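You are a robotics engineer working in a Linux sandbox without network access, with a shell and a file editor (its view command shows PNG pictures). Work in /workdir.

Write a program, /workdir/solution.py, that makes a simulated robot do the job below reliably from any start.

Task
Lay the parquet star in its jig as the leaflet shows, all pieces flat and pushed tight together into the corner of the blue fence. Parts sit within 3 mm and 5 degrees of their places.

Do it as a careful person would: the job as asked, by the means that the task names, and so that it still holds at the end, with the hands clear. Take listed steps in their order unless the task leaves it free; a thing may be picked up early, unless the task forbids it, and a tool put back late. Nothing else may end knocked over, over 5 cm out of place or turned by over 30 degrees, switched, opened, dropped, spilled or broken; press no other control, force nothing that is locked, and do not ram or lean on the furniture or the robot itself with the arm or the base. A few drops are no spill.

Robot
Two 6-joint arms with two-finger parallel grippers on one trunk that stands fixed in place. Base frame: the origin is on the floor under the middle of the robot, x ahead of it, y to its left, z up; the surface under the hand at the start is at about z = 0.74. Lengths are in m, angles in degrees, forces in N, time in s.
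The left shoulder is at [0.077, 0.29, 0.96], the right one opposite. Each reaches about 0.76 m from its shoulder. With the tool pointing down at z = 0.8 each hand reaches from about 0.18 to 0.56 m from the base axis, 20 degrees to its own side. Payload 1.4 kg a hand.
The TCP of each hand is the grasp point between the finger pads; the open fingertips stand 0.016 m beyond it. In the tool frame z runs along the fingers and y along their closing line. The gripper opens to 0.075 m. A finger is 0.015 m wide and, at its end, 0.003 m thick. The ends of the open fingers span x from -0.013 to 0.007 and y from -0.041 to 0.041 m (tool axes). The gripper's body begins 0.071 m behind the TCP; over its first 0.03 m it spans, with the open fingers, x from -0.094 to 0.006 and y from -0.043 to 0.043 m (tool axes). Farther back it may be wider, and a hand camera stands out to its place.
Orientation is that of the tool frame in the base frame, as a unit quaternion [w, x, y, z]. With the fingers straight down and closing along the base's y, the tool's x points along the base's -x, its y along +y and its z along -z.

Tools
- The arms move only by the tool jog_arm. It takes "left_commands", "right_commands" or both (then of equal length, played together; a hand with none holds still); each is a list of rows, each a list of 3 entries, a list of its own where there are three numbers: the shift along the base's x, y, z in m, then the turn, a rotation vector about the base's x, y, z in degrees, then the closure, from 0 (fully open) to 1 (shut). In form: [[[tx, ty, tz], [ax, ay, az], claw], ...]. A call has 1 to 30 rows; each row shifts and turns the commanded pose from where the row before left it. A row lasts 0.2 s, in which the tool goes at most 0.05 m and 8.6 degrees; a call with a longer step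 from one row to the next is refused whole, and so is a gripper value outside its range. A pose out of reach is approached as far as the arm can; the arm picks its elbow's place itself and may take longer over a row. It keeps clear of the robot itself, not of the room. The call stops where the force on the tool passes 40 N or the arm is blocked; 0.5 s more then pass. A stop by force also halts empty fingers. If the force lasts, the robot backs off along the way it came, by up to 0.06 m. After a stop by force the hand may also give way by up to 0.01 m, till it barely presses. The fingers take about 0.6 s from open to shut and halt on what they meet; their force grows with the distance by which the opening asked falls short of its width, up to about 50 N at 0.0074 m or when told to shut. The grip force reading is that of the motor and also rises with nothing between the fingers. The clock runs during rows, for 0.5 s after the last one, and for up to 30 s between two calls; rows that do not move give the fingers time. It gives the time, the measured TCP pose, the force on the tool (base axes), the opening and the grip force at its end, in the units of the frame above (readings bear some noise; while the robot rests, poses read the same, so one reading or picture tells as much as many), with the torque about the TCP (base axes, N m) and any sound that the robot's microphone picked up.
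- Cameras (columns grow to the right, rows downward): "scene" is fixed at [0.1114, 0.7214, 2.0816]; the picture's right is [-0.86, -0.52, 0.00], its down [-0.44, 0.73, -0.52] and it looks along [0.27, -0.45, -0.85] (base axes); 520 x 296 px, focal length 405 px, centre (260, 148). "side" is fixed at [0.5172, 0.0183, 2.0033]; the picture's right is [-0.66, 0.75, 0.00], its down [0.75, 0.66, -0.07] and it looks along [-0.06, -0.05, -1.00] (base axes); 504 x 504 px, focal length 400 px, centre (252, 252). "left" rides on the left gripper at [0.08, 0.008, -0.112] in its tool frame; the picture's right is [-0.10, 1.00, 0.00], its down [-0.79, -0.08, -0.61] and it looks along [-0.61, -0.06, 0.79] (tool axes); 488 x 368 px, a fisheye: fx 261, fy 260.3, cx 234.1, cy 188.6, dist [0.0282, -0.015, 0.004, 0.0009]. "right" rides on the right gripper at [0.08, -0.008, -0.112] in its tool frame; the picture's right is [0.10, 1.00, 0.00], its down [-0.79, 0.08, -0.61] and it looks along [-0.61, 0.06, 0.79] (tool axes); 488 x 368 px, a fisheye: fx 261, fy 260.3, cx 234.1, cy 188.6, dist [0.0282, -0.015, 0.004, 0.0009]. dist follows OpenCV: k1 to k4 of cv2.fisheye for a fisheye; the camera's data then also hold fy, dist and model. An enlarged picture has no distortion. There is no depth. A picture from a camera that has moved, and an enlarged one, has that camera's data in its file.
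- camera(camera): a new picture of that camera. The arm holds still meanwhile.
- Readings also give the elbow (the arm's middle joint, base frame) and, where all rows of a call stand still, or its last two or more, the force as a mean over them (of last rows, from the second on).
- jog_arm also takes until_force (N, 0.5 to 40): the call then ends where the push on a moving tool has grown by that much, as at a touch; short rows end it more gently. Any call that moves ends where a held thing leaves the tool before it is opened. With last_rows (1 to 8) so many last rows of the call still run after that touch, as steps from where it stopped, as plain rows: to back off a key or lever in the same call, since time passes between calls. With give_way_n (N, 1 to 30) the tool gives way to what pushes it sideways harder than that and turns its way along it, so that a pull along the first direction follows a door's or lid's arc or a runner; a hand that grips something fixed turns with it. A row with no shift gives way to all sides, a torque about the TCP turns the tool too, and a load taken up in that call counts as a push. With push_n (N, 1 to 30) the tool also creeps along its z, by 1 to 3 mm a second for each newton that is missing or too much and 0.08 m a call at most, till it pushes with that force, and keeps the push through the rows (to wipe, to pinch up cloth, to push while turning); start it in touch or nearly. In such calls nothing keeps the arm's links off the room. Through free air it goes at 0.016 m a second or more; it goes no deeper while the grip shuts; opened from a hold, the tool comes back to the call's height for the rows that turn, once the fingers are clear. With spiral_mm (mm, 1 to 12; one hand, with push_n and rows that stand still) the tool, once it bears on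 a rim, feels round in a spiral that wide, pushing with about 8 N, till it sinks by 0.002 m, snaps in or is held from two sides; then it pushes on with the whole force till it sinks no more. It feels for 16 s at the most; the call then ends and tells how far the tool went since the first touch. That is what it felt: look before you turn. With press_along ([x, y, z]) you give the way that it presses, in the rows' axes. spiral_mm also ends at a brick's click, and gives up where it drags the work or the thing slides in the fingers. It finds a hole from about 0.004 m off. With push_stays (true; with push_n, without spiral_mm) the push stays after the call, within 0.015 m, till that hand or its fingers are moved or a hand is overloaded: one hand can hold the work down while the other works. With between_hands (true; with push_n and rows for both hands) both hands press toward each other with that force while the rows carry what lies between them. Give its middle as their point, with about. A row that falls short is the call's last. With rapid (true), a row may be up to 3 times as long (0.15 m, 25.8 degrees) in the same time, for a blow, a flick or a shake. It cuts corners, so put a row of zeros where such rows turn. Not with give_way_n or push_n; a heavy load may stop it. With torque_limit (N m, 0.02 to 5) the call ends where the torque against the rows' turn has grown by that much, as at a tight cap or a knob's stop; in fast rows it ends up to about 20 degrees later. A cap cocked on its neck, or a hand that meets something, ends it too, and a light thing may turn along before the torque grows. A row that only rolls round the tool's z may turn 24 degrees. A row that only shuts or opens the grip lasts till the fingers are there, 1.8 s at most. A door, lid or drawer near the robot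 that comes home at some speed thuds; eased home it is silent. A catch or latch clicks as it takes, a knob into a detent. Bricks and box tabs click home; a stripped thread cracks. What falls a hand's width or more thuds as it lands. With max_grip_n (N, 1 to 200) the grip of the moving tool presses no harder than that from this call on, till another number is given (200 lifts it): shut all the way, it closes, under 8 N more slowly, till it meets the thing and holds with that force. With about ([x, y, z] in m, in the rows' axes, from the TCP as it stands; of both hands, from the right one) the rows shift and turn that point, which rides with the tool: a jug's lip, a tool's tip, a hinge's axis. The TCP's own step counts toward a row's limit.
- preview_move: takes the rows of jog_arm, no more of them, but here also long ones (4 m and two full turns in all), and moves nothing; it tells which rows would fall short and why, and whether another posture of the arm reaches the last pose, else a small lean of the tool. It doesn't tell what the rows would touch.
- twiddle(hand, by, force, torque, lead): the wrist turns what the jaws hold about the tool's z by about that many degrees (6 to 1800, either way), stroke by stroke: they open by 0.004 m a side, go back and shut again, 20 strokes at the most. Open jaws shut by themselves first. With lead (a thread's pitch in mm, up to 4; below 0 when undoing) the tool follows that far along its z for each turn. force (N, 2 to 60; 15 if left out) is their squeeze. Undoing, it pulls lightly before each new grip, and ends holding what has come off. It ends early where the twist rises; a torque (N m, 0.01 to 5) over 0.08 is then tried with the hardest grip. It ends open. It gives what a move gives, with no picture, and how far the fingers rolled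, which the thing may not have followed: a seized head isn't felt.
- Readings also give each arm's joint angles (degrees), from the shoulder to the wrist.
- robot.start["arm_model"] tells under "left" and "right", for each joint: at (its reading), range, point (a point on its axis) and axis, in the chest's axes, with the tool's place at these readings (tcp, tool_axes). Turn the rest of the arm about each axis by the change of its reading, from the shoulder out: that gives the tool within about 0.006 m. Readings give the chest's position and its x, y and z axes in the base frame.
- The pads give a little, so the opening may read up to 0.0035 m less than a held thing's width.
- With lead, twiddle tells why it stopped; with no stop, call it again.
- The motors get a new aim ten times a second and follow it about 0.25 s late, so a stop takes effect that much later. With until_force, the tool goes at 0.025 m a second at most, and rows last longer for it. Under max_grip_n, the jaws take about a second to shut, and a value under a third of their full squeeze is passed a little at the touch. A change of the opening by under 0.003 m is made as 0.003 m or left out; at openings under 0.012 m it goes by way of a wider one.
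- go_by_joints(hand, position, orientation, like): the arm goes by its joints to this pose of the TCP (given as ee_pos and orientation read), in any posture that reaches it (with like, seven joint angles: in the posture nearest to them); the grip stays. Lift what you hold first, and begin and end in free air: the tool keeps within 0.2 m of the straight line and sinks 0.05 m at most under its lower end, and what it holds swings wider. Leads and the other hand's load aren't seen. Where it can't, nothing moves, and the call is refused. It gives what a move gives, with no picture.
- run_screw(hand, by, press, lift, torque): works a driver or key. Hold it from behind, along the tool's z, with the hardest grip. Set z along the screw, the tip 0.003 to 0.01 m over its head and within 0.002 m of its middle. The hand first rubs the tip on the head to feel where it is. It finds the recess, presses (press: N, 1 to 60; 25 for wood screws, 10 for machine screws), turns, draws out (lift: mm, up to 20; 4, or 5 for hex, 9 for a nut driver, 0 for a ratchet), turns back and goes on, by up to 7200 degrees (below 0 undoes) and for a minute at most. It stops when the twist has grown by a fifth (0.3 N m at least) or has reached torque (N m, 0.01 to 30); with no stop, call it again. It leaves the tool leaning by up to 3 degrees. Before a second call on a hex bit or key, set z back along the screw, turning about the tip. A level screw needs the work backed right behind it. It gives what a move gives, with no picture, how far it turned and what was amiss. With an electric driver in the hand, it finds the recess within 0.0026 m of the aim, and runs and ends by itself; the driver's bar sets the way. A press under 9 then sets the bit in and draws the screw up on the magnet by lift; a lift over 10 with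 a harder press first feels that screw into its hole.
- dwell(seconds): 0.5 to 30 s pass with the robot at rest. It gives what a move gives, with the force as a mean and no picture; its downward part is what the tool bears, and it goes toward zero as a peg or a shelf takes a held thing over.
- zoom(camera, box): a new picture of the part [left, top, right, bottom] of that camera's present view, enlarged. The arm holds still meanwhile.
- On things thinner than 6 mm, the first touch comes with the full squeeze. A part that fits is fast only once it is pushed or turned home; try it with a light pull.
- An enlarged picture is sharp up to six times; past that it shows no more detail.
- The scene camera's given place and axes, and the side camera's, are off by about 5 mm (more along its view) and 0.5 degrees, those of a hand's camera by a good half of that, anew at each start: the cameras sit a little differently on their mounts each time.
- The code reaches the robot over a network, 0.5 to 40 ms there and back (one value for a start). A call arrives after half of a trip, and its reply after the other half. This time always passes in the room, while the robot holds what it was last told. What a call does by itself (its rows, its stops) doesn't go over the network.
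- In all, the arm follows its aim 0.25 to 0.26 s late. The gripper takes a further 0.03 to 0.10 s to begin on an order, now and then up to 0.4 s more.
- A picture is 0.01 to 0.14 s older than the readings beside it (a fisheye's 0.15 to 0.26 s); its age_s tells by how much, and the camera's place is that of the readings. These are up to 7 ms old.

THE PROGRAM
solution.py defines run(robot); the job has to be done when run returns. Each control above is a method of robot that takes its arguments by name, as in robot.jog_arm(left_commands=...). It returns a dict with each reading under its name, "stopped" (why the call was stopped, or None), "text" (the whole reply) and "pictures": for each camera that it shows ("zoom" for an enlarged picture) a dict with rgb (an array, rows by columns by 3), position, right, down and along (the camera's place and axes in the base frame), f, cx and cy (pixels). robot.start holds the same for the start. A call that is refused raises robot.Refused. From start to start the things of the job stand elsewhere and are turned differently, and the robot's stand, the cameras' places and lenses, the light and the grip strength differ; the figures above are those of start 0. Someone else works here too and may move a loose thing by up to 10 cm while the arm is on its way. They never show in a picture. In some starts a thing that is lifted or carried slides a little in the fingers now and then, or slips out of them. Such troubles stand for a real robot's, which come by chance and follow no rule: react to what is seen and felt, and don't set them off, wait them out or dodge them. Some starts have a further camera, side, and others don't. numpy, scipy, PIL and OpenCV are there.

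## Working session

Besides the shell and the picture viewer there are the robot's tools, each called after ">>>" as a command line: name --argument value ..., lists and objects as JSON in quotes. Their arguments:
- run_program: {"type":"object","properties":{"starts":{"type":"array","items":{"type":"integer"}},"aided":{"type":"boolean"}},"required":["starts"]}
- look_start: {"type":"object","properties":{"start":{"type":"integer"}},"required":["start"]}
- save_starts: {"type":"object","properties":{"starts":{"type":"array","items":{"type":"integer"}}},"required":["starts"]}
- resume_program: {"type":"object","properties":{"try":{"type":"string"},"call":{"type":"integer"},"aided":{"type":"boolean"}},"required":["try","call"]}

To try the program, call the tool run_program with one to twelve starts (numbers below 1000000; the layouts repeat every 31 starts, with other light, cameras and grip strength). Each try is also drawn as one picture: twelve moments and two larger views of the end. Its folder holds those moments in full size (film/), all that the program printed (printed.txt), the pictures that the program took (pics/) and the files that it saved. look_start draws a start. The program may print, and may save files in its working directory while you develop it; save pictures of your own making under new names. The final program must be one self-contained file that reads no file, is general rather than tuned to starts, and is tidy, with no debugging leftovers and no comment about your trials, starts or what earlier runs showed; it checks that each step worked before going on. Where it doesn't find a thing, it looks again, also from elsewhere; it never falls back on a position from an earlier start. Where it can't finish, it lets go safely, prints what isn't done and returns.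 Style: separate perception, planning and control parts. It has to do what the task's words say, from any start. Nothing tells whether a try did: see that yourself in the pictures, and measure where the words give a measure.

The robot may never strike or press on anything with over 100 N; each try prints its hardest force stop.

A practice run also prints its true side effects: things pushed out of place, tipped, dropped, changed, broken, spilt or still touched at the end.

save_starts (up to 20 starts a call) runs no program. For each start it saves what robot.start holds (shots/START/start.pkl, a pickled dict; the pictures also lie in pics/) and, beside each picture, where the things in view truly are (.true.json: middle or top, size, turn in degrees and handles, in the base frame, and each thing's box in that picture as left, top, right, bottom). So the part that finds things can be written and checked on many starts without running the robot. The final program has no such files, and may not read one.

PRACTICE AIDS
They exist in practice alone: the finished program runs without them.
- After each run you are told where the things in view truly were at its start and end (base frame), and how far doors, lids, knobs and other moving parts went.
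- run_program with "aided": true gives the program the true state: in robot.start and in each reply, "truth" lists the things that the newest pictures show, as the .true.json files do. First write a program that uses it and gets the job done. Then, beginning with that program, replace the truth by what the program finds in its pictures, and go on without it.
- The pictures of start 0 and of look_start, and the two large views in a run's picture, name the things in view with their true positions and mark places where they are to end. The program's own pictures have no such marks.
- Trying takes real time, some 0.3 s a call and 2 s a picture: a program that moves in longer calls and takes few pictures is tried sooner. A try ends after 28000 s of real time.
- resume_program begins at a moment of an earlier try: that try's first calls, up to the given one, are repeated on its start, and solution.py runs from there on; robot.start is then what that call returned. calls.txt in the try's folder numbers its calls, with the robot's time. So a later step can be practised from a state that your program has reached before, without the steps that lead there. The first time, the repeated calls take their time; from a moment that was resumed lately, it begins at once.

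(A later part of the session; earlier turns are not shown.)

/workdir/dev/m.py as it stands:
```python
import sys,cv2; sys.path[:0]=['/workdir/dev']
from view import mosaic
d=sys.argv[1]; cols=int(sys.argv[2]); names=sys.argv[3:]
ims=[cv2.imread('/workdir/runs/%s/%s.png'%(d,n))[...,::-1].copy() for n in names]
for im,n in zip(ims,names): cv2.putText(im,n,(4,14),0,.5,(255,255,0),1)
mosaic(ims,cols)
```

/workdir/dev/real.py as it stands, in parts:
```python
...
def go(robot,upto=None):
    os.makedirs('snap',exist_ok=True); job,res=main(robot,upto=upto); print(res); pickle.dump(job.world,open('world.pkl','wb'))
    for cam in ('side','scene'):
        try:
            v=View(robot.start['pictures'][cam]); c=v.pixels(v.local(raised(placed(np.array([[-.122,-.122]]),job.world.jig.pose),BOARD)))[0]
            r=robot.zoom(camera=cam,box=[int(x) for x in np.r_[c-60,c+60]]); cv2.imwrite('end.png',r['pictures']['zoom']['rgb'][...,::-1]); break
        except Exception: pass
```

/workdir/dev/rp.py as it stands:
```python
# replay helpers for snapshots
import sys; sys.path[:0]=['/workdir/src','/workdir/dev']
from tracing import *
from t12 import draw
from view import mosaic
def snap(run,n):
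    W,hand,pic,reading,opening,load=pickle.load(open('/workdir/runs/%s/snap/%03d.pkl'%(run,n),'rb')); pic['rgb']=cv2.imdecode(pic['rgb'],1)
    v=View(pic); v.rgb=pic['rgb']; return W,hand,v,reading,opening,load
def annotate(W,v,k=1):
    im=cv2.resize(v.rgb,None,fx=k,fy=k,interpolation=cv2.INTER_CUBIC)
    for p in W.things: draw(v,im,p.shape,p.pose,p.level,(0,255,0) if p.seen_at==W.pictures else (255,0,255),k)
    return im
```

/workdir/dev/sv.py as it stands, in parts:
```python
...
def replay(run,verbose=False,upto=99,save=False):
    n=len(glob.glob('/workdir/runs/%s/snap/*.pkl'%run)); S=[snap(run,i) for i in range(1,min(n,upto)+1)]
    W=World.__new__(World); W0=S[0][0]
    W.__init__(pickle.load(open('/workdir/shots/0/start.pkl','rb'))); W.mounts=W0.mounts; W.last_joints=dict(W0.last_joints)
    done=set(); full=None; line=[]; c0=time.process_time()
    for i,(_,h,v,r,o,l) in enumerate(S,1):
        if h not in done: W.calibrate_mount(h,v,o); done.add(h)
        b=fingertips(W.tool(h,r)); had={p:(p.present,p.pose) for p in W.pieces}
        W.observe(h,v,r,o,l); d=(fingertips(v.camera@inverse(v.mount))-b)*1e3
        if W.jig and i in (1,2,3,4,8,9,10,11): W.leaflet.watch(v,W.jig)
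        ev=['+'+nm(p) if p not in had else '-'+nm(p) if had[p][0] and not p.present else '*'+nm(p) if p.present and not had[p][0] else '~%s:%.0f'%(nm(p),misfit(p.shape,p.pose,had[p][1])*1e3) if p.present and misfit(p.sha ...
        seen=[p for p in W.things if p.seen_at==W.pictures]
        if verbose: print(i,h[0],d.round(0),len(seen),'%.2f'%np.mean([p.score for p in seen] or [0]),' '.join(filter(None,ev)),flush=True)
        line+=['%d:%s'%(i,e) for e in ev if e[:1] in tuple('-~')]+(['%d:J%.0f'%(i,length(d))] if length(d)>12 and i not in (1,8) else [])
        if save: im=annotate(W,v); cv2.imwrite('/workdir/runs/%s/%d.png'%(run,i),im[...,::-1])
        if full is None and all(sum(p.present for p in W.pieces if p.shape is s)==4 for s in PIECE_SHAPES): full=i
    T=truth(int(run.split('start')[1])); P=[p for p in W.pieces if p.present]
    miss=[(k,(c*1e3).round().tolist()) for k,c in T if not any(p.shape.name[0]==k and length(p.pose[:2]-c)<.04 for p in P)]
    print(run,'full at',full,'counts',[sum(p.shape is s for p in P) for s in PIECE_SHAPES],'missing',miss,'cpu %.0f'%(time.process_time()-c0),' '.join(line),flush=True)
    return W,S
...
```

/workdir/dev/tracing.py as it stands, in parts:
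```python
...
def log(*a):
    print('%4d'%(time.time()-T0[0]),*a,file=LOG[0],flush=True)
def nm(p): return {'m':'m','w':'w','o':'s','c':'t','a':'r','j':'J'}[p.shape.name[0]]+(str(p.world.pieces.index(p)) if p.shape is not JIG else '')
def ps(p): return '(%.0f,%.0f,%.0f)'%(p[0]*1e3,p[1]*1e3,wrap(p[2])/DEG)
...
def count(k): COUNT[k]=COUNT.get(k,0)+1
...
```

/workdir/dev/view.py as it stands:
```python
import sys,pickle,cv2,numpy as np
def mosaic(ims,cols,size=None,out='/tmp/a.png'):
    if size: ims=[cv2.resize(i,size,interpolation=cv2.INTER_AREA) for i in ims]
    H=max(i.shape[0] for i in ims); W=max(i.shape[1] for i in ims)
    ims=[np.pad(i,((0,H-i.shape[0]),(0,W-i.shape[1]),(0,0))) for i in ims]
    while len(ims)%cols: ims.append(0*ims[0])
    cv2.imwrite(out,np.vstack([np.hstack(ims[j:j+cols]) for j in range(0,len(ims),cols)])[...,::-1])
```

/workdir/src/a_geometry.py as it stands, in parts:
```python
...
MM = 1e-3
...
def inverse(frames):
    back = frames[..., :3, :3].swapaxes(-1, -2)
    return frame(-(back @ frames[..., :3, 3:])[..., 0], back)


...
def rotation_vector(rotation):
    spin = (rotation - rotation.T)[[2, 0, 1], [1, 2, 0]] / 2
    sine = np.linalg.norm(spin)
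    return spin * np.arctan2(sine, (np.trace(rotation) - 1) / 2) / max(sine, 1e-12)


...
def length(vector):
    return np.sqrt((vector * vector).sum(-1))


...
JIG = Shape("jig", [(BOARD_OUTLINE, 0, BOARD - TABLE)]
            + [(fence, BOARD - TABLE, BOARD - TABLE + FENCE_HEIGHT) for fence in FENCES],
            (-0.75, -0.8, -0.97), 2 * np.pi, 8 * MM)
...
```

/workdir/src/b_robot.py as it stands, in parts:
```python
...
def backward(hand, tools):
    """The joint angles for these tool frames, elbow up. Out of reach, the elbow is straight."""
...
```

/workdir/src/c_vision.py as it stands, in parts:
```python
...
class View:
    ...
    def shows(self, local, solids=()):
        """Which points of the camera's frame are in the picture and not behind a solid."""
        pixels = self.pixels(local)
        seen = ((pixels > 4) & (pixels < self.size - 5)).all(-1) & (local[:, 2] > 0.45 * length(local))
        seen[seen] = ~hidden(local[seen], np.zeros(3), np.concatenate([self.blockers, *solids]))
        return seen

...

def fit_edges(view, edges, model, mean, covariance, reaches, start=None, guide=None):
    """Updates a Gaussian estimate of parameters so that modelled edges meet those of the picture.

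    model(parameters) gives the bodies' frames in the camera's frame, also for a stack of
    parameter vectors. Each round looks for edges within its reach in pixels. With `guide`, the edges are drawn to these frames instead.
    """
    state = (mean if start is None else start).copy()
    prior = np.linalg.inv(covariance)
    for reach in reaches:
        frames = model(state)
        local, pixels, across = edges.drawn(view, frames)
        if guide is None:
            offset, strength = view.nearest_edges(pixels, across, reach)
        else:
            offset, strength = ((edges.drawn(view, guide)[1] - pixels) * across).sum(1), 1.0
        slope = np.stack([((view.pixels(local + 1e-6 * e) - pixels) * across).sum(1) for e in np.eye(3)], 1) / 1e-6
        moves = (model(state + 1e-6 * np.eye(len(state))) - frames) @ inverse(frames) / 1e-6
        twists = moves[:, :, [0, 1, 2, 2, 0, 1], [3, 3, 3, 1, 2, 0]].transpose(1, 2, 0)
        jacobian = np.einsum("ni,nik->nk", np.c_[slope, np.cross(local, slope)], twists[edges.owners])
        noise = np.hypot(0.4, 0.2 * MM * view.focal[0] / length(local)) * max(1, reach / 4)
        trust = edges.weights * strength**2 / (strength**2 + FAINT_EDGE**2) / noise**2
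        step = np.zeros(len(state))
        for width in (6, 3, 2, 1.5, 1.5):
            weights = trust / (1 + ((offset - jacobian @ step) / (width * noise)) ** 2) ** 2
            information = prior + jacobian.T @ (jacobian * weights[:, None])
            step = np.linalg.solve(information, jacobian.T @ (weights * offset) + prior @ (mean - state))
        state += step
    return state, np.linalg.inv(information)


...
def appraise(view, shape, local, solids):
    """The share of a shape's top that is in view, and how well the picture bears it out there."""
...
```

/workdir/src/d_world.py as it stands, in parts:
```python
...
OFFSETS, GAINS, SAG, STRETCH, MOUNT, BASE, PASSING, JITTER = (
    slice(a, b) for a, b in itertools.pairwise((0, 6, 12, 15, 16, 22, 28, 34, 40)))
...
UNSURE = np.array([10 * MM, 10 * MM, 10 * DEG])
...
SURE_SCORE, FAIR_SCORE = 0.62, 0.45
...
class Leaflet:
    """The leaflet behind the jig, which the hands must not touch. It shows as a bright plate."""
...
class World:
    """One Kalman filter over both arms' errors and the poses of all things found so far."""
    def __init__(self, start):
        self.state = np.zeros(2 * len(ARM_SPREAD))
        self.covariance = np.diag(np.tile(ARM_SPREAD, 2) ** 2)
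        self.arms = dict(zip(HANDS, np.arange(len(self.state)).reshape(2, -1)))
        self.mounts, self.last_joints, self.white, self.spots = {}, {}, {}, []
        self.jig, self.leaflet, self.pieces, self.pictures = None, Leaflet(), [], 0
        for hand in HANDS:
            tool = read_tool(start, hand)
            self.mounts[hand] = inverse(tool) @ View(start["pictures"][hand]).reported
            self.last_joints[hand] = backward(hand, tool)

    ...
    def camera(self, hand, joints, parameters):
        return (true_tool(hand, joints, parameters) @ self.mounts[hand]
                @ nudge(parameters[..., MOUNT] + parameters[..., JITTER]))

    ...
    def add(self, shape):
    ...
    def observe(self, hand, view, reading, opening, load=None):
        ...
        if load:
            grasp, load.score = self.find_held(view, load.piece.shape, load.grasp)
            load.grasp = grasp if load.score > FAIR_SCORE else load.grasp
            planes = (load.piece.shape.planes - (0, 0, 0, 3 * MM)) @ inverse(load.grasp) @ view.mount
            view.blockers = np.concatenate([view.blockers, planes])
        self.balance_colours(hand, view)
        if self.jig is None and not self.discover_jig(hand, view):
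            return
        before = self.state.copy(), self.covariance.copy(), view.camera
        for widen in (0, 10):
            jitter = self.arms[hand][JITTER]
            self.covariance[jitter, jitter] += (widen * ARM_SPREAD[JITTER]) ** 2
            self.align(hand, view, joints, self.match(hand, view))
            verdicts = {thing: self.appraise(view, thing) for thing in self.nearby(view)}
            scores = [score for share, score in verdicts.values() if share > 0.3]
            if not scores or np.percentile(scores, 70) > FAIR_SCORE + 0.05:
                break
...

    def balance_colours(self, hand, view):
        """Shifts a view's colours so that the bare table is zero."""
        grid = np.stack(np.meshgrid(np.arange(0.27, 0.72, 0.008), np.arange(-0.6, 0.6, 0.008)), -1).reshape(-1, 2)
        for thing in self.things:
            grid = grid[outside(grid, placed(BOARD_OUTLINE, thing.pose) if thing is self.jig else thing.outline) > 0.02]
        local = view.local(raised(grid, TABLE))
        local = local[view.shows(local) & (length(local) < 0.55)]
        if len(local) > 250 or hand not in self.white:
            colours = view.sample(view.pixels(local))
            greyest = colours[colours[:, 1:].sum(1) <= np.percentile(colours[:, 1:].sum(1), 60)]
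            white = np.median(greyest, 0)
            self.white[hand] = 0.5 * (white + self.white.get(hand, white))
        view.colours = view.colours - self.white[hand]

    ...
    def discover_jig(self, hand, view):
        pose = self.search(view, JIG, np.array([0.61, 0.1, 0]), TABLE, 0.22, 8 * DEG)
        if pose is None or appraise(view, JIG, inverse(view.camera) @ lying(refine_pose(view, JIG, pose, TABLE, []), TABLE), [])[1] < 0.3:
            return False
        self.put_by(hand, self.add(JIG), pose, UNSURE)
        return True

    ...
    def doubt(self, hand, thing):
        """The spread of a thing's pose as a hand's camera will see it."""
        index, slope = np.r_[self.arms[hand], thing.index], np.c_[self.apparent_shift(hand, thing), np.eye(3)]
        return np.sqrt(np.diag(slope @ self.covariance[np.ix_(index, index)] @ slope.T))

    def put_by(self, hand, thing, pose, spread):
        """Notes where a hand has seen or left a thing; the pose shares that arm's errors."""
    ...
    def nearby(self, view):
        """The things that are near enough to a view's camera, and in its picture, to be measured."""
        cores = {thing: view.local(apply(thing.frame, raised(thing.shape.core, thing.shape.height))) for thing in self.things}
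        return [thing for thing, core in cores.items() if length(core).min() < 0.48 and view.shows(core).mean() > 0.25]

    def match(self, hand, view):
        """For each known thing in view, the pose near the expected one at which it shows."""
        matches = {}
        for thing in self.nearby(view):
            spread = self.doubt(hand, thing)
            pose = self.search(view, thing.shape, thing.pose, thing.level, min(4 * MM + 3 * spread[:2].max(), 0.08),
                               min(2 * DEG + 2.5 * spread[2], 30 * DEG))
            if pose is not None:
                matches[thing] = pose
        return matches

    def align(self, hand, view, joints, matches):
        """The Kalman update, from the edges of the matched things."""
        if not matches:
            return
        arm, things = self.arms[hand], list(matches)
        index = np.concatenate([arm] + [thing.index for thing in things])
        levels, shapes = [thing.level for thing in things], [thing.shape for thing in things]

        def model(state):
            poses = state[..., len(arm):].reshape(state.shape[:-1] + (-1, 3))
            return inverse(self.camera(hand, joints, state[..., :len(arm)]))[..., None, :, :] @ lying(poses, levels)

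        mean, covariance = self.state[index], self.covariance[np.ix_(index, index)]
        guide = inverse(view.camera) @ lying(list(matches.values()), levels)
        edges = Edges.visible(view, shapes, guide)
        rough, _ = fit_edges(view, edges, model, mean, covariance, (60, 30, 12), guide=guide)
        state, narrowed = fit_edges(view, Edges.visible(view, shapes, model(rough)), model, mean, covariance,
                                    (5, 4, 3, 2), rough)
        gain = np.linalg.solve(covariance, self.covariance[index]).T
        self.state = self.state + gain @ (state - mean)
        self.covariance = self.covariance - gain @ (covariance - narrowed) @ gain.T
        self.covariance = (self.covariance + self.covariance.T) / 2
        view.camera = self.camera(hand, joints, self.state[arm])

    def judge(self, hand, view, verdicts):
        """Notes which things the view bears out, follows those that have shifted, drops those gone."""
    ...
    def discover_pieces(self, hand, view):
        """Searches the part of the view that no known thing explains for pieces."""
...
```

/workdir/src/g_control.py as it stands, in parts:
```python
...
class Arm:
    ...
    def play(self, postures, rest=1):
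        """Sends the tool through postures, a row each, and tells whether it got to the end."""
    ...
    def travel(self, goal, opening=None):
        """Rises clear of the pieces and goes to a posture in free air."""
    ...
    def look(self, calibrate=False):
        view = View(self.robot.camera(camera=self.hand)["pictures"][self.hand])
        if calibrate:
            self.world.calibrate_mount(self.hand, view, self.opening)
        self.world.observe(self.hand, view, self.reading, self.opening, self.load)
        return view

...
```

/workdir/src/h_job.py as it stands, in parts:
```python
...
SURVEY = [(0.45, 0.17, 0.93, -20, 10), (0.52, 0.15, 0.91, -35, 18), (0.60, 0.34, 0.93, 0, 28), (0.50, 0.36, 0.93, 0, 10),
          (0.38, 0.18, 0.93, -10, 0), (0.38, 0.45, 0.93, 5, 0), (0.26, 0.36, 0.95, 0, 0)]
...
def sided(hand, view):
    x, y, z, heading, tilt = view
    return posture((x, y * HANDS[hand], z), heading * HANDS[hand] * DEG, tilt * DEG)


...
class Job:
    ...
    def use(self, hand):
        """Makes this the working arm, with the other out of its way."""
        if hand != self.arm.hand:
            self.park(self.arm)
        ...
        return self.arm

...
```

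```bash
cd /workdir/dev; cp /tmp/a.png /tmp/chart.png; python sv.py 017_start41 -v; cd ..; python dev/m.py 017_start41 4 1 3 4 5 8 9 12 22 23 25 27 30
```

```text
1 l [-7. 13. 10.] 7 0.74 +m0 +w1 +s2 +s3 +t4 +r5
2 l [-0.  1.  0.] 4 0.71 
3 l [-2. -3.  3.] 4 0.74 +r6
4 l [-2.  0.  2.] 7 0.73 
5 l [-2. -0. -3.] 9 0.75 +m7 +w8
6 l [2. 0. 1.] 8 0.81 +t9
7 l [-1. -0.  0.] 4 0.80 
8 r [-0.  0.  0.] 5 0.85 +s10 +t11 +r12
9 r [ 6. -2. -1.] 6 0.87 ~m0:16
10 r [-2.  0.  3.] 3 0.80 +r13
11 r [-0.  0.  1.] 6 0.83 +m14
12 r [ 2. -1.  0.] 9 0.85 +m15 +w16 +w17
13 r [1. 1. 2.] 8 0.85 +t18
14 r [-0. -0.  1.] 7 0.87 
15 r [-1. -0.  0.] 6 0.86 
16 r [-0. -0.  1.] 6 0.89 
17 r [-1. -2.  1.] 5 0.89 
18 r [-1. -0.  0.] 4 0.86 
19 r [-1.  1. -1.] 3 0.89 
20 r [ 0.  0. -0.] 3 0.80 
21 r [ 0.  2. -1.] 8 0.83 
22 r [ 1. -1.  1.] 9 0.82 ~t4:18 ~w8:23
23 l [3. 0. 1.] 5 0.78 ~m7:17 ~w8:21
24 l [-1. -2. -1.] 2 0.91 
25 l [-7. -3. -8.] 5 0.86 ~r6:25
26 l [7. 2. 4.] 4 0.80 
27 l [-3.  1. -8.] 2 0.65 
28 l [-0.  1.  2.] 2 0.69 
29 l [ 3.  0. -2.] 9 0.75 
30 l [-1.  0.  1.] 9 0.77 -s2 ~w17:23
017_start41 full at None counts [4, 4, 2, 4, 4] missing [('o', [792.0, 345.0]), ('o', [324.0, -32.0])] cpu 15 9:~m0:16 22:~t4:18 22:~w8:23 23:~m7:17 23:~w8:21 25:~r6:25 30:-s2 30:~w17:23
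```

View /tmp/a.png

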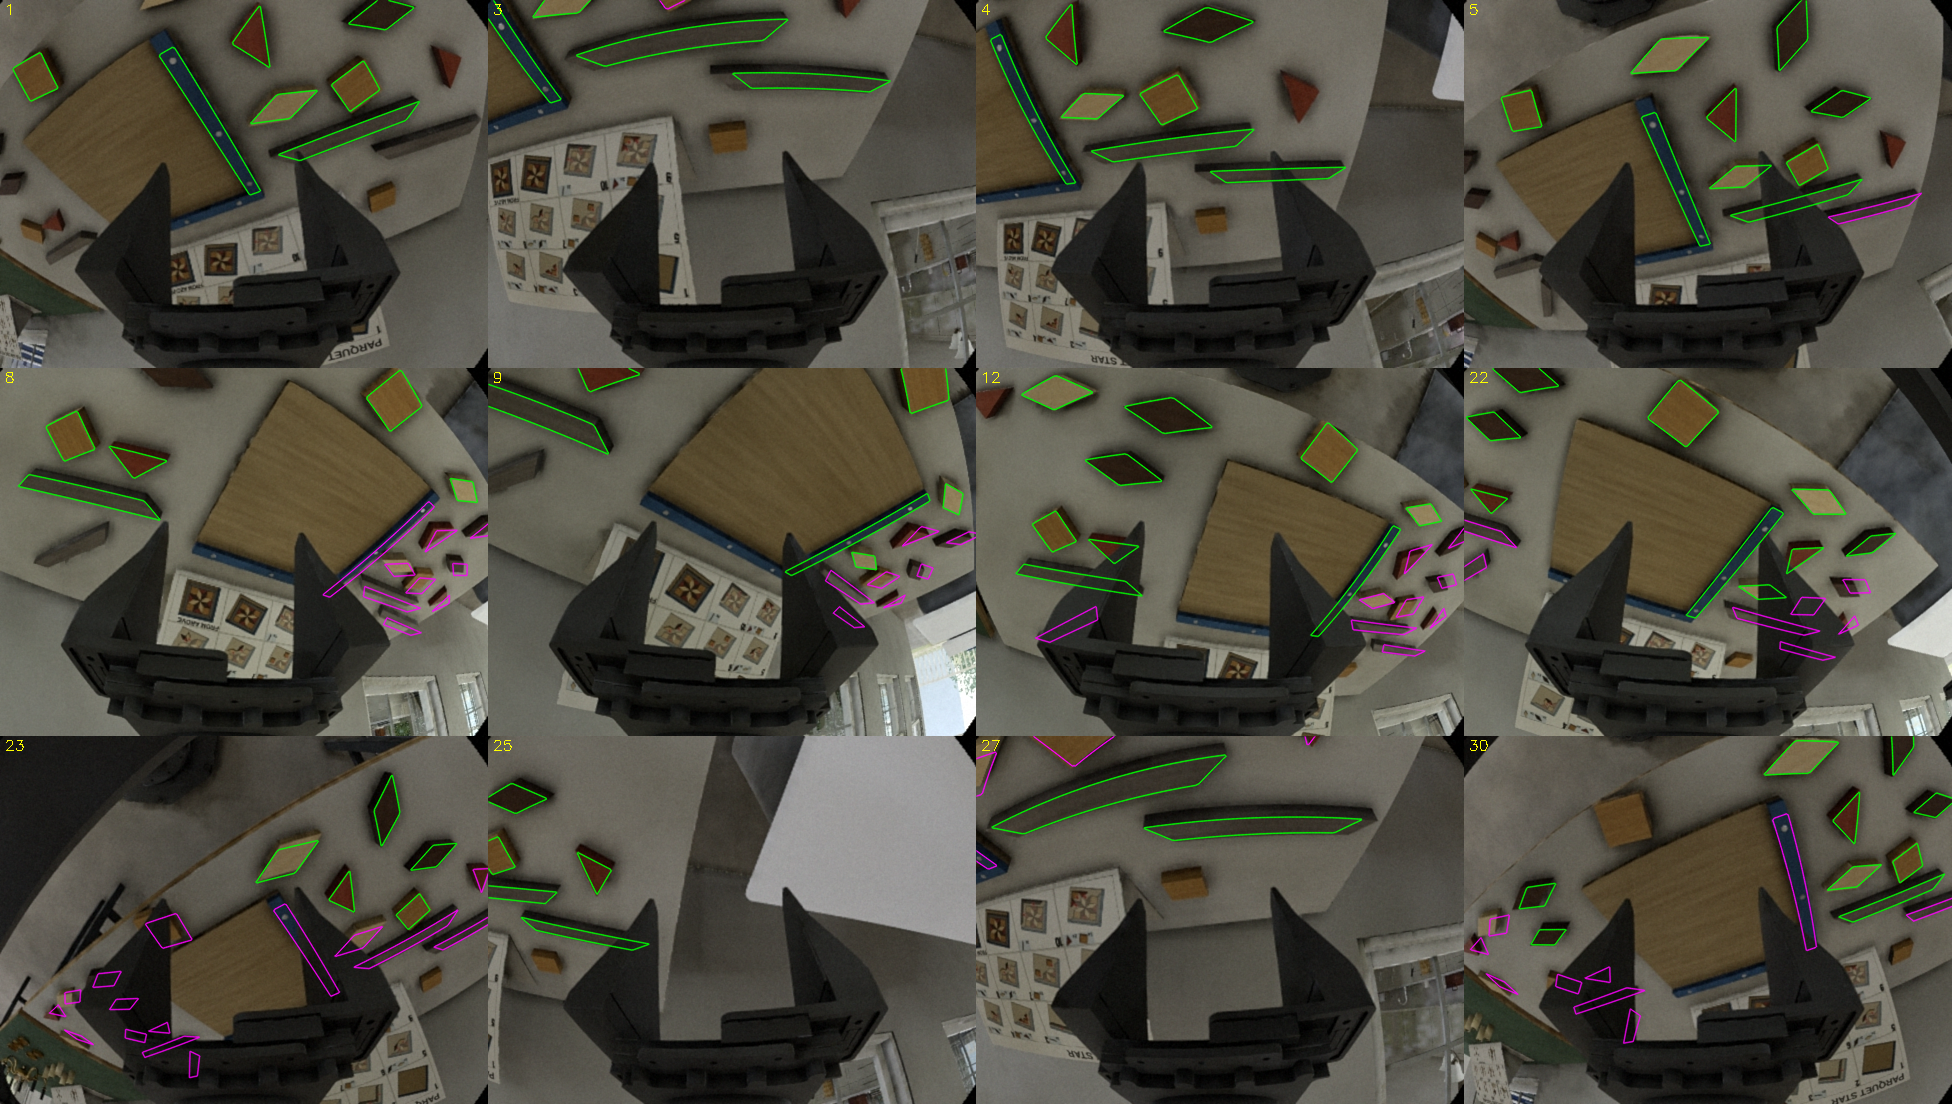

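```bash
cd /workdir; cat > dev/ed.py <<'EOF'
A,B,C,D,E,F,G,H=['/workdir/src/'+n for n in 'a_geometry.py b_robot.py c_vision.py d_world.py e_slide.py f_plan.py g_control.py h_job.py'.split()]
def sub(path, old, new, count=1):
    s=open(path).read(); assert s.count(old)>=1, (path, old[:80]); open(path,'w').write(s.replace(old,new,count))
def between(path, start, end, new):
    s=open(path).read(); i=s.index(start); j=s.index(end,i) if end else len(s); open(path,'w').write(s[:i]+new+s[j:])
EOF
cd dev; python - <<'EOF'
from ed import *
between(D,'        before = self.state.copy()','    def balance_colours','''        self.judge(hand, view, self.register(hand, view, joints))
        self.discover_pieces(hand, view)

    def register(self, hand, view, joints):
        """Fits the estimate to a view and gives the share in view and the score of each thing.

        Where the camera's place is vague or the fit poor, it is tried from several guesses.
        """
        mean, covariance, jitter = self.state, self.covariance, self.arms[hand][JITTER]
        things = self.nearby(view)
        vague = min((self.doubt(hand, thing)[:2].max() for thing in things), default=0) > 9 * MM
        fits = []
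        for attempt in range(14 if vague else 5):
            self.covariance = covariance.copy()
            self.covariance[jitter, jitter] *= 60 if attempt and not vague else 1
            self.state = self.rng.multivariate_normal(mean, self.covariance, method="eigh") if attempt else mean
            view.camera = self.camera(hand, joints, self.state[self.arms[hand]])
            matches, self.state = self.match(hand, view, things), mean
            self.align(hand, view, joints, matches, (9, 7, 5, 4, 3, 2) if vague else (5, 4, 3, 2))
            verdicts = {thing: self.appraise(view, thing) for thing in things}
            weights = [share * (3 if thing is self.jig else 1) + 1e-6 for thing, (share, _) in verdicts.items()]
            quality = np.average([score for _, score in verdicts.values()], weights=weights) if things else 1
            fits.append((quality + 0.03 * (attempt == 0), self.state, self.covariance, view.camera, verdicts))
            if quality > SURE_SCORE and not vague:
                break
        self.qualities = [fit[0] for fit in fits]
        quality, self.state, self.covariance, view.camera, verdicts = max(fits, key=lambda fit: fit[0])
        if quality > FAIR_SCORE:
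            return verdicts
        self.state, self.covariance, view.camera = mean, covariance, self.camera(hand, joints, mean[self.arms[hand]])
        return {thing: self.appraise(view, thing) for thing in things}

''')
sub(D,'''    def match(self, hand, view):
        """For each known thing in view, the pose near the expected one at which it shows."""
        matches = {}
        for thing in self.nearby(view):''','''    def match(self, hand, view, things):
        """For each of these things, the pose near the expected one at which it shows."""
        matches = {}
        for thing in things:''')
sub(D,'def align(self, hand, view, joints, matches):','def align(self, hand, view, joints, matches, reaches):')
sub(D,'''model, mean, covariance,
                                    (5, 4, 3, 2), rough)''','''model, mean, covariance, reaches, rough)''')
sub(D,'''        self.jig, self.leaflet, self.pieces, self.pictures = None, Leaflet(), [], 0
''','''        self.jig, self.leaflet, self.pieces, self.pictures = None, Leaflet(), [], 0
        self.rng = np.random.default_rng(0)
''')
sub(D,'self.put_by(hand, self.add(JIG), pose, UNSURE)','self.put_by(hand, self.add(JIG), pose, 2 * UNSURE)')
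EOF
sed -i "s/        if save: im=/        if len(W.qualities)>1: line.append('%d:Q%s'%(i,np.int32(np.sort(W.qualities)[::-1][:7]*100).tolist()))\n        if save: im=/" sv.py; time python sv.py
```

```text
017_start33 full at 13 counts [4, 4, 4, 4, 4] missing [] cpu 17 1:Q[69, 66, 66, 66, 66, 65, 65] 8:~t5:19 8:Q[83, 80, 80, 80, 80, 80, 58] 25:Q[84, 34]
017_start41 full at 13 counts [4, 4, 4, 4, 4] missing [] cpu 18 1:Q[70, 59, 56, 56, 55, 55, 55] 8:Q[83, 80, 80, 80, 68, 67, 67] 25:J15 25:Q[88, 61]
017_start46 full at 12 counts [4, 4, 4, 4, 5] missing [] cpu 17 1:Q[80, 77, 77, 77, 77, 60, 59] 8:Q[84, 81, 81, 81, 81, 81, 71]
017_start48 full at 12 counts [4, 4, 4, 4, 5] missing [] cpu 18 1:Q[85, 82, 82, 82, 82, 81, 59] 8:Q[79, 76, 76, 73, 67, 67, 66]
017_start50 full at 13 counts [4, 4, 4, 4, 5] missing [] cpu 18 1:Q[78, 76, 76, 76, 57, 55, 55] 2:~w0:15 2:~s3:19 2:~r4:18 8:Q[79, 76, 76, 76, 72, 72, 72]
017_start53 full at 14 counts [4, 4, 4, 4, 4] missing [] cpu 18 1:Q[80, 77, 77, 77, 76, 76, 75] 8:Q[89, 86, 86, 86, 86, 86, 63]
017_start54 full at 14 counts [4, 4, 4, 4, 5] missing [] cpu 18 1:Q[89, 87, 87, 87, 86, 84, 84] 8:Q[70, 67, 67, 60, 59, 58, 50]
017_start56 full at 13 counts [4, 4, 4, 4, 4] missing [] cpu 18 1:Q[76, 71, 66, 64, 62, 57, 55] 3:~w4:16 8:~t1:18 8:~r2:19 8:~r3:17 8:~w4:23 8:Q[89, 86, 86, 86, 86, 86, 85] 25:J26 25:Q[82, 39, 36, 34, 11]
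017_start58 full at 12 counts [4, 4, 4, 4, 4] missing [] cpu 18 1:Q[80, 77, 77, 77, 77, 67, 62] 8:Q[88, 85, 85, 85, 85, 85, 85] 18:J26 18:Q[81, 18]
017_start60 full at 13 counts [4, 4, 4, 4, 4] missing [] cpu 17 1:Q[85, 82, 82, 82, 82, 81, 77] 8:Q[85, 83, 83, 82, 82, 82, 82]
real	1m30.738s
user	2m52.146s
sys	0m5.057s
```

```bash
cd /workdir/dev; python - <<'EOF'
from ed import *
sub(D,'''            self.state = self.rng.multivariate_normal(mean, self.covariance, method="eigh") if attempt else mean
''','''            if attempt:
                self.state = self.rng.multivariate_normal(mean, self.covariance, method="eigh")
            if attempt > 9:
                self.state = max(fits, key=lambda fit: fit[0])[1] + 0.4 * (self.state - mean)
''')
sub(D,'range(14 if vague else 5)','range(20 if vague else 5)')
EOF
cat > t31.py <<'EOF'
from rp import *
import sv
ims=[]
for run in ('017_start46','017_start48','017_start50','017_start54'):
    W,S=sv.replay(run,save=True); print([(nm(p),ps(p.pose),p.sightings,round(float(p.score),2),p.seen_at,p.level) for p in W.pieces if p.shape is STRIP and p.present])
    p=min([p for p in W.pieces if p.shape is STRIP and p.present],key=lambda p:p.score); ims.append(cv2.imread('/workdir/runs/%s/%d.png'%(run,p.seen_at))[...,::-1])
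for run,n in (('017_start56',25),('017_start58',18)): ims.append(cv2.imread('/workdir/runs/%s/%d.png'%(run,n))[...,::-1])
mosaic(ims,3)
EOF
python t31.py
```

```text
017_start46 full at 12 counts [4, 4, 4, 4, 5] missing [] cpu 18 1:Q[80, 77, 77, 77, 77, 77, 77] 8:Q[84, 81, 81, 81, 81, 81, 81]
[('r2', '(659,277,-88)', 10, 0.87, 29, 0.74), ('r3', '(587,299,-93)', 12, 0.86, 30, 0.74), ('r13', '(617,-355,91)', 11, 0.75, 21, 0.74), ('r14', '(666,-294,-90)', 10, 0.81, 21, 0.74), ('r20', '(414,-626,-0)', 1, 0.63, 17, 0.74)]
017_start48 full at 12 counts [4, 4, 4, 4, 5] missing [] cpu 18 1:Q[85, 82, 82, 82, 82, 82, 82] 8:Q[79, 78, 77, 76, 76, 76, 76]
[('r1', '(570,351,-90)', 11, 0.81, 30, 0.74), ('r2', '(776,347,3)', 7, 0.69, 29, 0.74), ('r14', '(570,-257,-90)', 15, 0.83, 30, 0.74), ('r15', '(645,-234,87)', 13, 0.82, 28, 0.74), ('r20', '(418,-566,-180)', 1, 0.66, 17, 0.74)]
017_start50 full at 13 counts [4, 4, 4, 4, 5] missing [] cpu 19 1:Q[78, 76, 76, 76, 76, 75, 75] 2:~w0:15 2:~s3:19 2:~r4:18 8:Q[79, 76, 76, 76, 76, 76, 76]
[('r4', '(638,415,-93)', 11, 0.83, 29, 0.74), ('r9', '(517,633,10)', 6, 0.71, 26, 0.74), ('r14', '(611,-234,-93)', 13, 0.73, 28, 0.74), ('r15', '(773,-276,58)', 7, 0.88, 21, 0.74), ('r20', '(472,-544,180)', 1, 0.7, 17, 0.74)]
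017_start54 full at 14 counts [4, 4, 4, 4, 5] missing [] cpu 18 1:Q[89, 87, 87, 87, 87, 87, 87] 8:Q[70, 67, 67, 67, 67, 67, 67]
[('r1', '(570,315,-97)', 12, 0.87, 30, 0.74), ('r2', '(624,354,-92)', 10, 0.74, 29, 0.74), ('r14', '(510,-434,173)', 9, 0.7, 21, 0.74), ('r15', '(549,-271,-85)', 12, 0.55, 28, 0.74), ('r20', '(433,-575,178)', 1, 0.65, 17, 0.74)]
```

View /tmp/a.png

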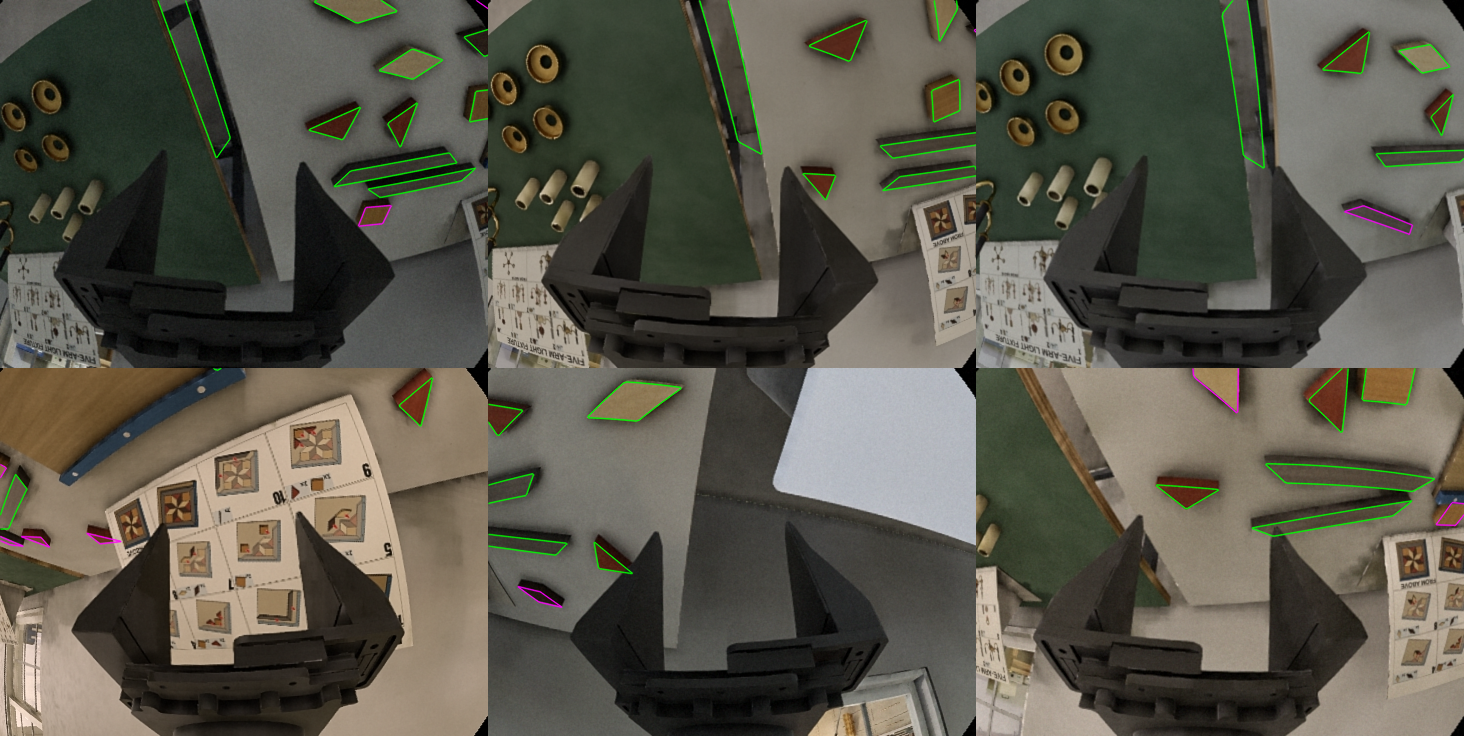

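```bash
cd /workdir/dev; cat > t32.py <<'EOF'
from rp import *
import sv,glob
orig=World.register
def reg(self,hand,view,joints):
    c0=view.camera.copy(); s0=self.state.copy(); r=orig(self,hand,view,joints)
    d=inverse(c0)@view.camera; a=self.arms[hand]; ds=(self.state-s0)[a]
    if self.pictures>8 and (length(d[:3,3])>.006 or len(self.qualities)>1): print(self.pictures,hand[0],(joints/DEG).round(),'cam',((view.camera-c0)[:3,3]*1e3).round(),(c0[:3,:3]@rotation_vector(d[:3,:3])/DEG).round(1),'off',(ds[OFFSETS]/DEG).round(1),'pass',(ds[PASSING]/DEG).round(1),'jit',(ds[JITTER][:3]*1e3).round(),(ds[JITTER][3:]/DEG).round(1))
    return r
World.register=reg
for run in ('017_start56','017_start58','017_start41','017_start33'):
    W,S=sv.replay(run)
    for h in HANDS: p=W.state[W.arms[h]]; print('   ',h,(p[OFFSETS]/DEG).round(1),(p[GAINS]*100).round(1),(p[SAG]*100).round(1),(p[BASE][:3]*1e3).round())
EOF
python t32.py
```

```text
10 r [-6. 42. 57. 55. 91. -2.] cam [-5. -1.  3.] [-0.   0.1 -0. ] off [-0.7 -0.3  0.6  0.2 -0.2 -0.6] pass [ 0.  -0.1 -0.   0.2 -0.1  0.1] jit [ 0.  0. -0.] [0. 0. 0.]
25 l [-33.  59.  27.  80.  89. -13.] cam [-15.  -6.  -1.] [-0.6  2.6  0.5] off [-0.1 -0.1 -0.9  1.2  0.1  0. ] pass [-0.   0.   0.1  0.4  0.1  0. ] jit [-3. -9. -8.] [1.6 0.2 0. ]
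017_start56 full at 13 counts [4, 4, 4, 4, 4] missing [] cpu 18 1:Q[76, 76, 76, 76, 76, 76, 76] 3:~w4:16 8:~t1:18 8:~r2:19 8:~r3:17 8:~w4:23 8:Q[88, 86, 86, 86, 86, 86, 86] 25:J22 25:Q[46, 39, 11, 8, 8]
    left [-1.4  0.3 -0.9  4.8 -0.4 -4.6] [-0.4  0.2 -1.1  0.3 -0.1 -0.2] [-0.3 -0.5  4.3] [ 6. -2. -7.]
    right [ 0.1  0.1 -0.6 -0.4 -2.   0.2] [-0.4  0.2 -0.2 -0.2 -0.1 -0.1] [ 0.6 -0.   0.8] [-6.  2. -3.]
10 r [-5. 46. 49. 56. 88. -2.] cam [-6. -0.  1.] [ 0.2  0.5 -0.1] off [-0.5 -0.8  0.7  0.4 -0.1 -0.4] pass [ 0.1 -0.   0.   0.2 -0.1  0.2] jit [ 0.  0. -0.] [0. 0. 0.]
18 r [-30.  60.  24.  72.  86. -12.] cam [ -8.   4. -13.] [ 2.   3.6 -0.4] off [-0.1 -0.1 -0.1  0.1  0.  -0. ] pass [-0.   0.1  0.1  0.3  0.   0.1] jit [  3. -13.   0.] [3.1 0.4 0.9]
017_start58 full at 12 counts [4, 4, 4, 4, 4] missing [] cpu 19 1:Q[80, 77, 77, 77, 77, 77, 77] 8:Q[88, 85, 85, 85, 85, 85, 85] 18:J26 18:Q[81, 18]
    left [0.3 0.5 0.9 0.2 0.9 0.1] [-0.2 -0.2 -0.7 -0.1  0.  -0. ] [-0.5  0.3  1.2] [-1. -4.  2.]
    right [-0.8  0.4  0.3  2.4 -0.5 -2.9] [-0.7  0.2 -1.2 -0.3  0.  -0.6] [-0.5  0.2 -0.4] [  1.   4. -10.]
25 l [-40.  58.  25.  82.  88. -20.] cam [-6. -1. -7.] [-1.6  1.8  0.2] off [-0.  -0.1 -0.2  0.5  0.  -0. ] pass [-0.   0.1  0.1  0.2 -0.   0. ] jit [ 0. -6.  1.] [ 1.4 -0.5 -0.5]
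017_start41 full at 13 counts [4, 4, 4, 4, 4] missing [] cpu 18 1:Q[70, 70, 70, 70, 70, 70, 70] 8:Q[83, 80, 80, 80, 80, 80, 80] 25:J15 25:Q[88, 59]
    left [ 0.1  0.8 -0.3  3.6  2.3  0.4] [-0.5  0.1 -0.7  0.2 -0.  -0.2] [-0.1 -0.3  2.3] [ 4. -2. -1.]
    right [ 0.5 -0.4  0.5 -1.2 -0.5 -0.1] [-0.3 -0.1 -0.5 -0.3 -0.1 -0.2] [0.3 0.6 1.9] [-4.  2. -0.]
25 l [-36.  59.  27.  82.  88. -18.] cam [-4. -1. -5.] [-0.9  2.   0.3] off [-0.  -0.  -0.   0.2  0.   0. ] pass [-0.   0.1  0.1  0.2  0.   0. ] jit [-0. -5.  1.] [ 1.5 -0.1 -0.2]
017_start33 full at 13 counts [4, 4, 4, 4, 4] missing [] cpu 18 1:Q[69, 66, 66, 66, 66, 66, 66] 8:~t5:19 8:Q[83, 80, 80, 80, 80, 80, 80] 25:Q[84, 34]
    left [-0.3  0.3  0.4  2.1  0.6  0.3] [-0.4  0.3 -0.9  0.3  0.  -0.1] [-0.1 -0.1  1.6] [ 4.  2. -2.]
    right [ 0.3  0.6 -0.3 -1.1 -1.5  1.9] [-0.4 -0.3 -0.5 -0.4 -0.1 -0.2] [-0.   0.4  0.8] [-4. -2. -1.]
```

```bash
cd /workdir/dev; cat > t33.py <<'EOF'
from rp import *
for run in ('017_start56','017_start58','017_start41'):
    out=[]
    for n in range(1,31):
        W,h,v,r,o,l=snap(run,n); d=inverse(r@W.mounts[h])@v.reported
        out.append('%d:%.1f/%.1f/e%.0f'%(n,length(d[:3,3])*1e3,length(rotation_vector(d[:3,:3]))/DEG,backward(h,r)[2]/DEG))
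    print(run,' '.join(out))
EOF
python t33.py; sed -n '50,56p' ../runs/017_start56/calls.txt | cut -c1-250; grep -h age_s ../runs/017_start56/pics/*.json | head -3 | cut -c1-600
```

```text
017_start56 1:0.2/0.1/e71 2:0.6/0.1/e61 3:0.2/0.1/e49 4:0.2/0.0/e59 5:0.4/0.2/e83 6:0.4/0.1/e78 7:0.3/0.1/e113 8:0.2/0.0/e71 9:0.2/0.1/e64 10:0.3/0.1/e57 11:0.5/0.2/e64 12:0.4/0.0/e85 13:0.6/0.0/e85 14:0.8/0.1/e116 15:0.4/0.1/e109 16:0.6/0.1/e90 17:0.6/0.1/e51 18:0.2/0.0/e46 19:0.5/0.0/e77 20:0.4/0.1/e76 21:0.5/0.1/e81 22:0.5/0.1/e71 23:0.5/0.1/e104 24:0.7/0.1/e91 25:0.6/0.1/e27 26:0.4/0.1/e34 27:0.2/0.2/e63 28:0.2/0.2/e55 29:0.5/0.2/e72 30:0.5/0.1/e68
017_start58 1:0.9/0.2/e72 2:1.0/0.2/e60 3:0.7/0.1/e49 4:0.3/0.1/e55 5:0.4/0.1/e81 6:0.5/0.1/e77 7:0.7/0.2/e112 8:0.5/0.2/e70 9:0.7/0.2/e57 10:0.7/0.2/e49 11:0.9/0.1/e55 12:0.3/0.1/e79 13:0.4/0.1/e76 14:0.5/0.1/e111 15:0.5/0.1/e106 16:0.5/0.1/e83 17:0.7/0.1/e29 18:0.8/0.1/e24 19:1.1/0.2/e65 20:1.1/0.2/e66 21:0.9/0.1/e71 22:0.5/0.1/e66 23:0.4/0.1/e102 24:0.5/0.1/e91 25:0.5/0.2/e29 26:0.4/0.1/e36 27:0.6/0.2/e64 28:1.0/0.2/e54 29:1.1/0.2/e73 30:0.4/0.2/e67
017_start41 1:0.4/0.1/e72 2:0.5/0.1/e60 3:0.4/0.1/e56 4:0.4/0.2/e61 5:0.4/0.1/e85 6:0.2/0.1/e81 7:0.4/0.1/e114 8:0.3/0.1/e71 9:0.1/0.1/e56 10:0.2/0.1/e45 11:0.3/0.1/e55 12:0.4/0.0/e79 13:0.2/0.1/e79 14:0.3/0.1/e112 15:0.2/0.1/e103 16:0.4/0.1/e88 17:0.1/0.1/e43 18:0.4/0.1/e35 19:1.1/0.2/e70 20:0.2/0.2/e67 21:0.4/0.2/e73 22:0.4/0.1/e61 23:0.5/0.1/e108 24:0.7/0.1/e92 25:0.6/0.1/e25 26:0.6/0.1/e38 27:0.6/0.1/e69 28:0.5/0.1/e63 29:0.7/0.0/e78 30:0.4/0.1/e75
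50 114.0 s camera
51 120.9 s jog_arm
52 123.8 s jog_arm
53 123.9 s camera
54 127.0 s jog_arm
55 127.0 s camera
56 130.6 s jog_arm
{"position": [0.1961, 0.4445, 1.1142], "right": [0.0945, 0.9955, 0.0051], "down": [0.7898, -0.078, 0.6084], "along": [0.606, -0.0534, -0.7936], "f": 261.0, "cx": 234.1, "cy": 188.6, "fy": 260.3, "dist": [0.0282, -0.015, 0.004, 0.0009], "model": "fisheye", "age_s": 0.19}
{"position": [0.2149, -0.1647, 1.1026], "right": [-0.1019, 0.9947, 0.0054], "down": [0.7856, 0.0772, 0.6139], "along": [0.6102, 0.0668, -0.7894], "f": 261.0, "cx": 234.1, "cy": 188.6, "fy": 260.3, "dist": [0.0282, -0.015, 0.004, 0.0009], "model": "fisheye", "age_s": 0.247}
{"position": [-0.321, -0.9614, 2.246], "right": [0.7785, -0.6276, 0.0], "down": [-0.4939, -0.6127, -0.617], "along": [0.3872, 0.4803, -0.787], "f": 406.6, "cx": 260.0, "cy": 148.0, "age_s": 0.039}
```

```bash
cd /workdir/dev; python - <<'EOF'
import pickle
s=pickle.load(open('/workdir/shots/0/start.pkl','rb'))
print(s['arm_model']['left']); print(list(s.keys()))
EOF
cat lab.py | head -50
```

```text
{'at': [29.71, 13.48, 0.0, 93.57, 72.87, 89.65, 29.45], 'range': [[-148.0, 173.0], [-88.0, 118.0], [0.0, 0.0], [2.0, 175.0], [-88.0, 88.0], [2.0, 178.0], [-118.0, 118.0]], 'point': [[0.06, 0.3, -0.0409], [0.0774, 0.2901, 0.0], [0.0774, 0.2901, 0.0], [0.1308, 0.2596, 0.2567], [0.3495, 0.1347, 0.2422], [0.3839, 0.1151, 0.1683], [0.3495, 0.1345, 0.1329]], 'axis': [[0.0, 0.0, -1.0], [0.4957, 0.8685, 0.0], [0.0, 0.0, 0.0], [0.4957, 0.8685, 0.0], [0.4957, 0.8685, 0.0], [0.8685, -0.4957, 0.0014], [0.0018, 0.0059, 1.0]], 'slides': [False, False, False, False, False, False, False], 'tcp': [0.3053, 0.1339, 0.002], 'tool_axes': [[-1.0, 0.0046, 0.0017], [0.0045, 1.0, -0.006], [-0.0018, -0.0059, -1.0]]}
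['stopped', 'text', 'time', 'left_ee_pos', 'left_orientation', 'left_contact_force', 'left_moment', 'left_gripper_width', 'left_finger_force', 'left_joint angles', 'left_elbow', 'right_ee_pos', 'right_orientation', 'right_contact_force', 'right_moment', 'right_gripper_width', 'right_finger_force', 'right_joint angles', 'right_elbow', 'chest position', 'chest axes', 'pictures', 'arm_model']
# experiment helpers
import sys,pickle,traceback; sys.path[:0]=['/workdir/src','/workdir/dev']
from d_world import *
from t12 import draw
np.set_printoptions(suppress=True,linewidth=200,precision=1)
def smooth(n):
    t=np.arange(1,n+1)/n; return t**3*(10-15*t+6*t*t)
def polar(hand,p):
    d=p[:2]-shoulder(hand)[:2]; a=bearing(d); return np.r_[a,length(d),p[2],wrap(p[3]-a),p[4],p[5]]
def unpolar(hand,c):
    return posture(raised(shoulder(hand)[:2]+c[:,1:2]*direction(c[:,0]),c[:,2]),c[:,3]+c[:,0],c[:,4],c[:,5])
class Arm:
    def __init__(s,robot,world,hand,start=None):
        s.robot,s.world,s.hand=robot,world,hand; s.take(start or robot.start); s.aim=s.reading; s.asked=MAX_OPENING
        s.posture=posture(fingertips(s.reading),0.); s.bias=np.zeros(6); s.n=0; s.held=()
    def take(s,r):
        s.reply=r; s.reading=read_tool(r,s.hand); s.opening=r[s.hand+'_gripper_width']; s.force=np.array(r[s.hand+'_contact_force'])
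    def aims(s,P): return forward(s.hand,s.world.joints_for(s.hand,tool_frame(P))+s.bias)
    def play(s,aims,rest=1,**kw):
        rows=[]; c=float(np.clip(1-s.asked/MAX_OPENING,0,1))
        for a in aims:
            d=a[:3,3]-s.aim[:3,3]; w=rotation_vector(a[:3,:3]@s.aim[:3,:3].T)/DEG; k=int(max(length(d)/.049,length(w)/8.5))+1
            rows+=[[list(d/k),list(w/k),c]]*k; s.aim=a
        rows+=[[[0,0,0],[0,0,0],c]]*rest
        for i in range(0,len(rows),30):
            s.take(s.robot.jog_arm(**{s.hand+'_commands':rows[i:i+30]},**kw))
            if s.reply['stopped']: print('STOP',s.reply['stopped']); s.aim=s.reading; return False
        return True
    def travel(s,goal,opening=None,rest=2):
        if opening is not None: s.asked=opening
        a,b=polar(s.hand,s.posture),polar(s.hand,goal); s.bias=np.zeros(6)
        span=(abs(b-a)/DEG*[1.5,2.5,2.5,.6,1,.6]).max(); n=int(max(3,1.4*span**.5,span/3.5))+1
        s.posture=goal; return s.play(s.aims(unpolar(s.hand,a+smooth(n)[:,None]*(b-a))),rest)
    def slide(s,goal,step=8*MM,rest=1,opening=None,**kw):
        if opening is not None: s.asked=opening
        d=goal-s.posture; d[3:]=wrap(d[3:]); n=int(max(2,length(d[:3])/step,abs(d[3:]).max()/(3*DEG)))+1
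        t=np.arange(1,n+1)/n; P=s.posture+(t*t*(3-2*t))[:,None]*d; s.posture=goal; return s.play(s.aims(P),rest,**kw)
    def grip(s,opening,rest=1,**kw): s.asked=opening; s.play([],rest,**kw)
    @property
    def tool(s): return s.world.tool(s.hand,s.reading)
    def error(s):
        T,G=s.tool,tool_frame(s.posture); return np.r_[(fingertips(T)-fingertips(G))/MM,rotation_vector(T[:3,:3]@G[:3,:3].T)/DEG]
    def settle(s,tol=1.0,tries=3,log=False):
        for i in range(tries):
            e=s.error()
            if log: print('  settle',e)
            if length(e[:3])<tol: return
            s.bias=s.bias+s.world.joints_for(s.hand,tool_frame(s.posture))-backward(s.hand,s.reading); s.play([s.aims(s.posture)],1)
        if log: print('  settle',s.error())
    def look(s,mount=False,save=None):
```

```bash
cd /workdir; cat > solution.py <<'EOF'
import sys; sys.path[:0]=['/workdir/dev','/workdir/src']
import real, h_job
from tracing import *
def do(self):
    arm=self.use('left'); W=self.world
    for i,v in enumerate(SURVEY): arm.travel(sided('left',v),MAX_OPENING); arm.look(calibrate=i==0)
    for v in [(0.42,0.60,0.92,30,5),(0.3,0.4,0.9,0,0),(0.54,0.3,0.92,0,5),(0.3,0.4,0.9,0,0),(0.68,0.33,0.85,0,30),(0.5,0.3,0.85,0,30),(0.62,0.33,0.83,0,12),(0.5,0.3,0.85,0,30),(0.75,0.33,0.81,0,45)]:
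        arm.travel(sided('left',v))
        for k in range(2):
            log('POSE',v,'joints',arm.reply['left_joint angles'],'mine',backward('left',arm.reading)/DEG,'lag',arm.lag*1e3,'t',arm.reply['time']); arm.look(); log(W.qualities)
            arm.play([],3)
def run(robot):
    h_job.Job.do=do
    real.go(robot)
EOF
```

```text
(no output)
```

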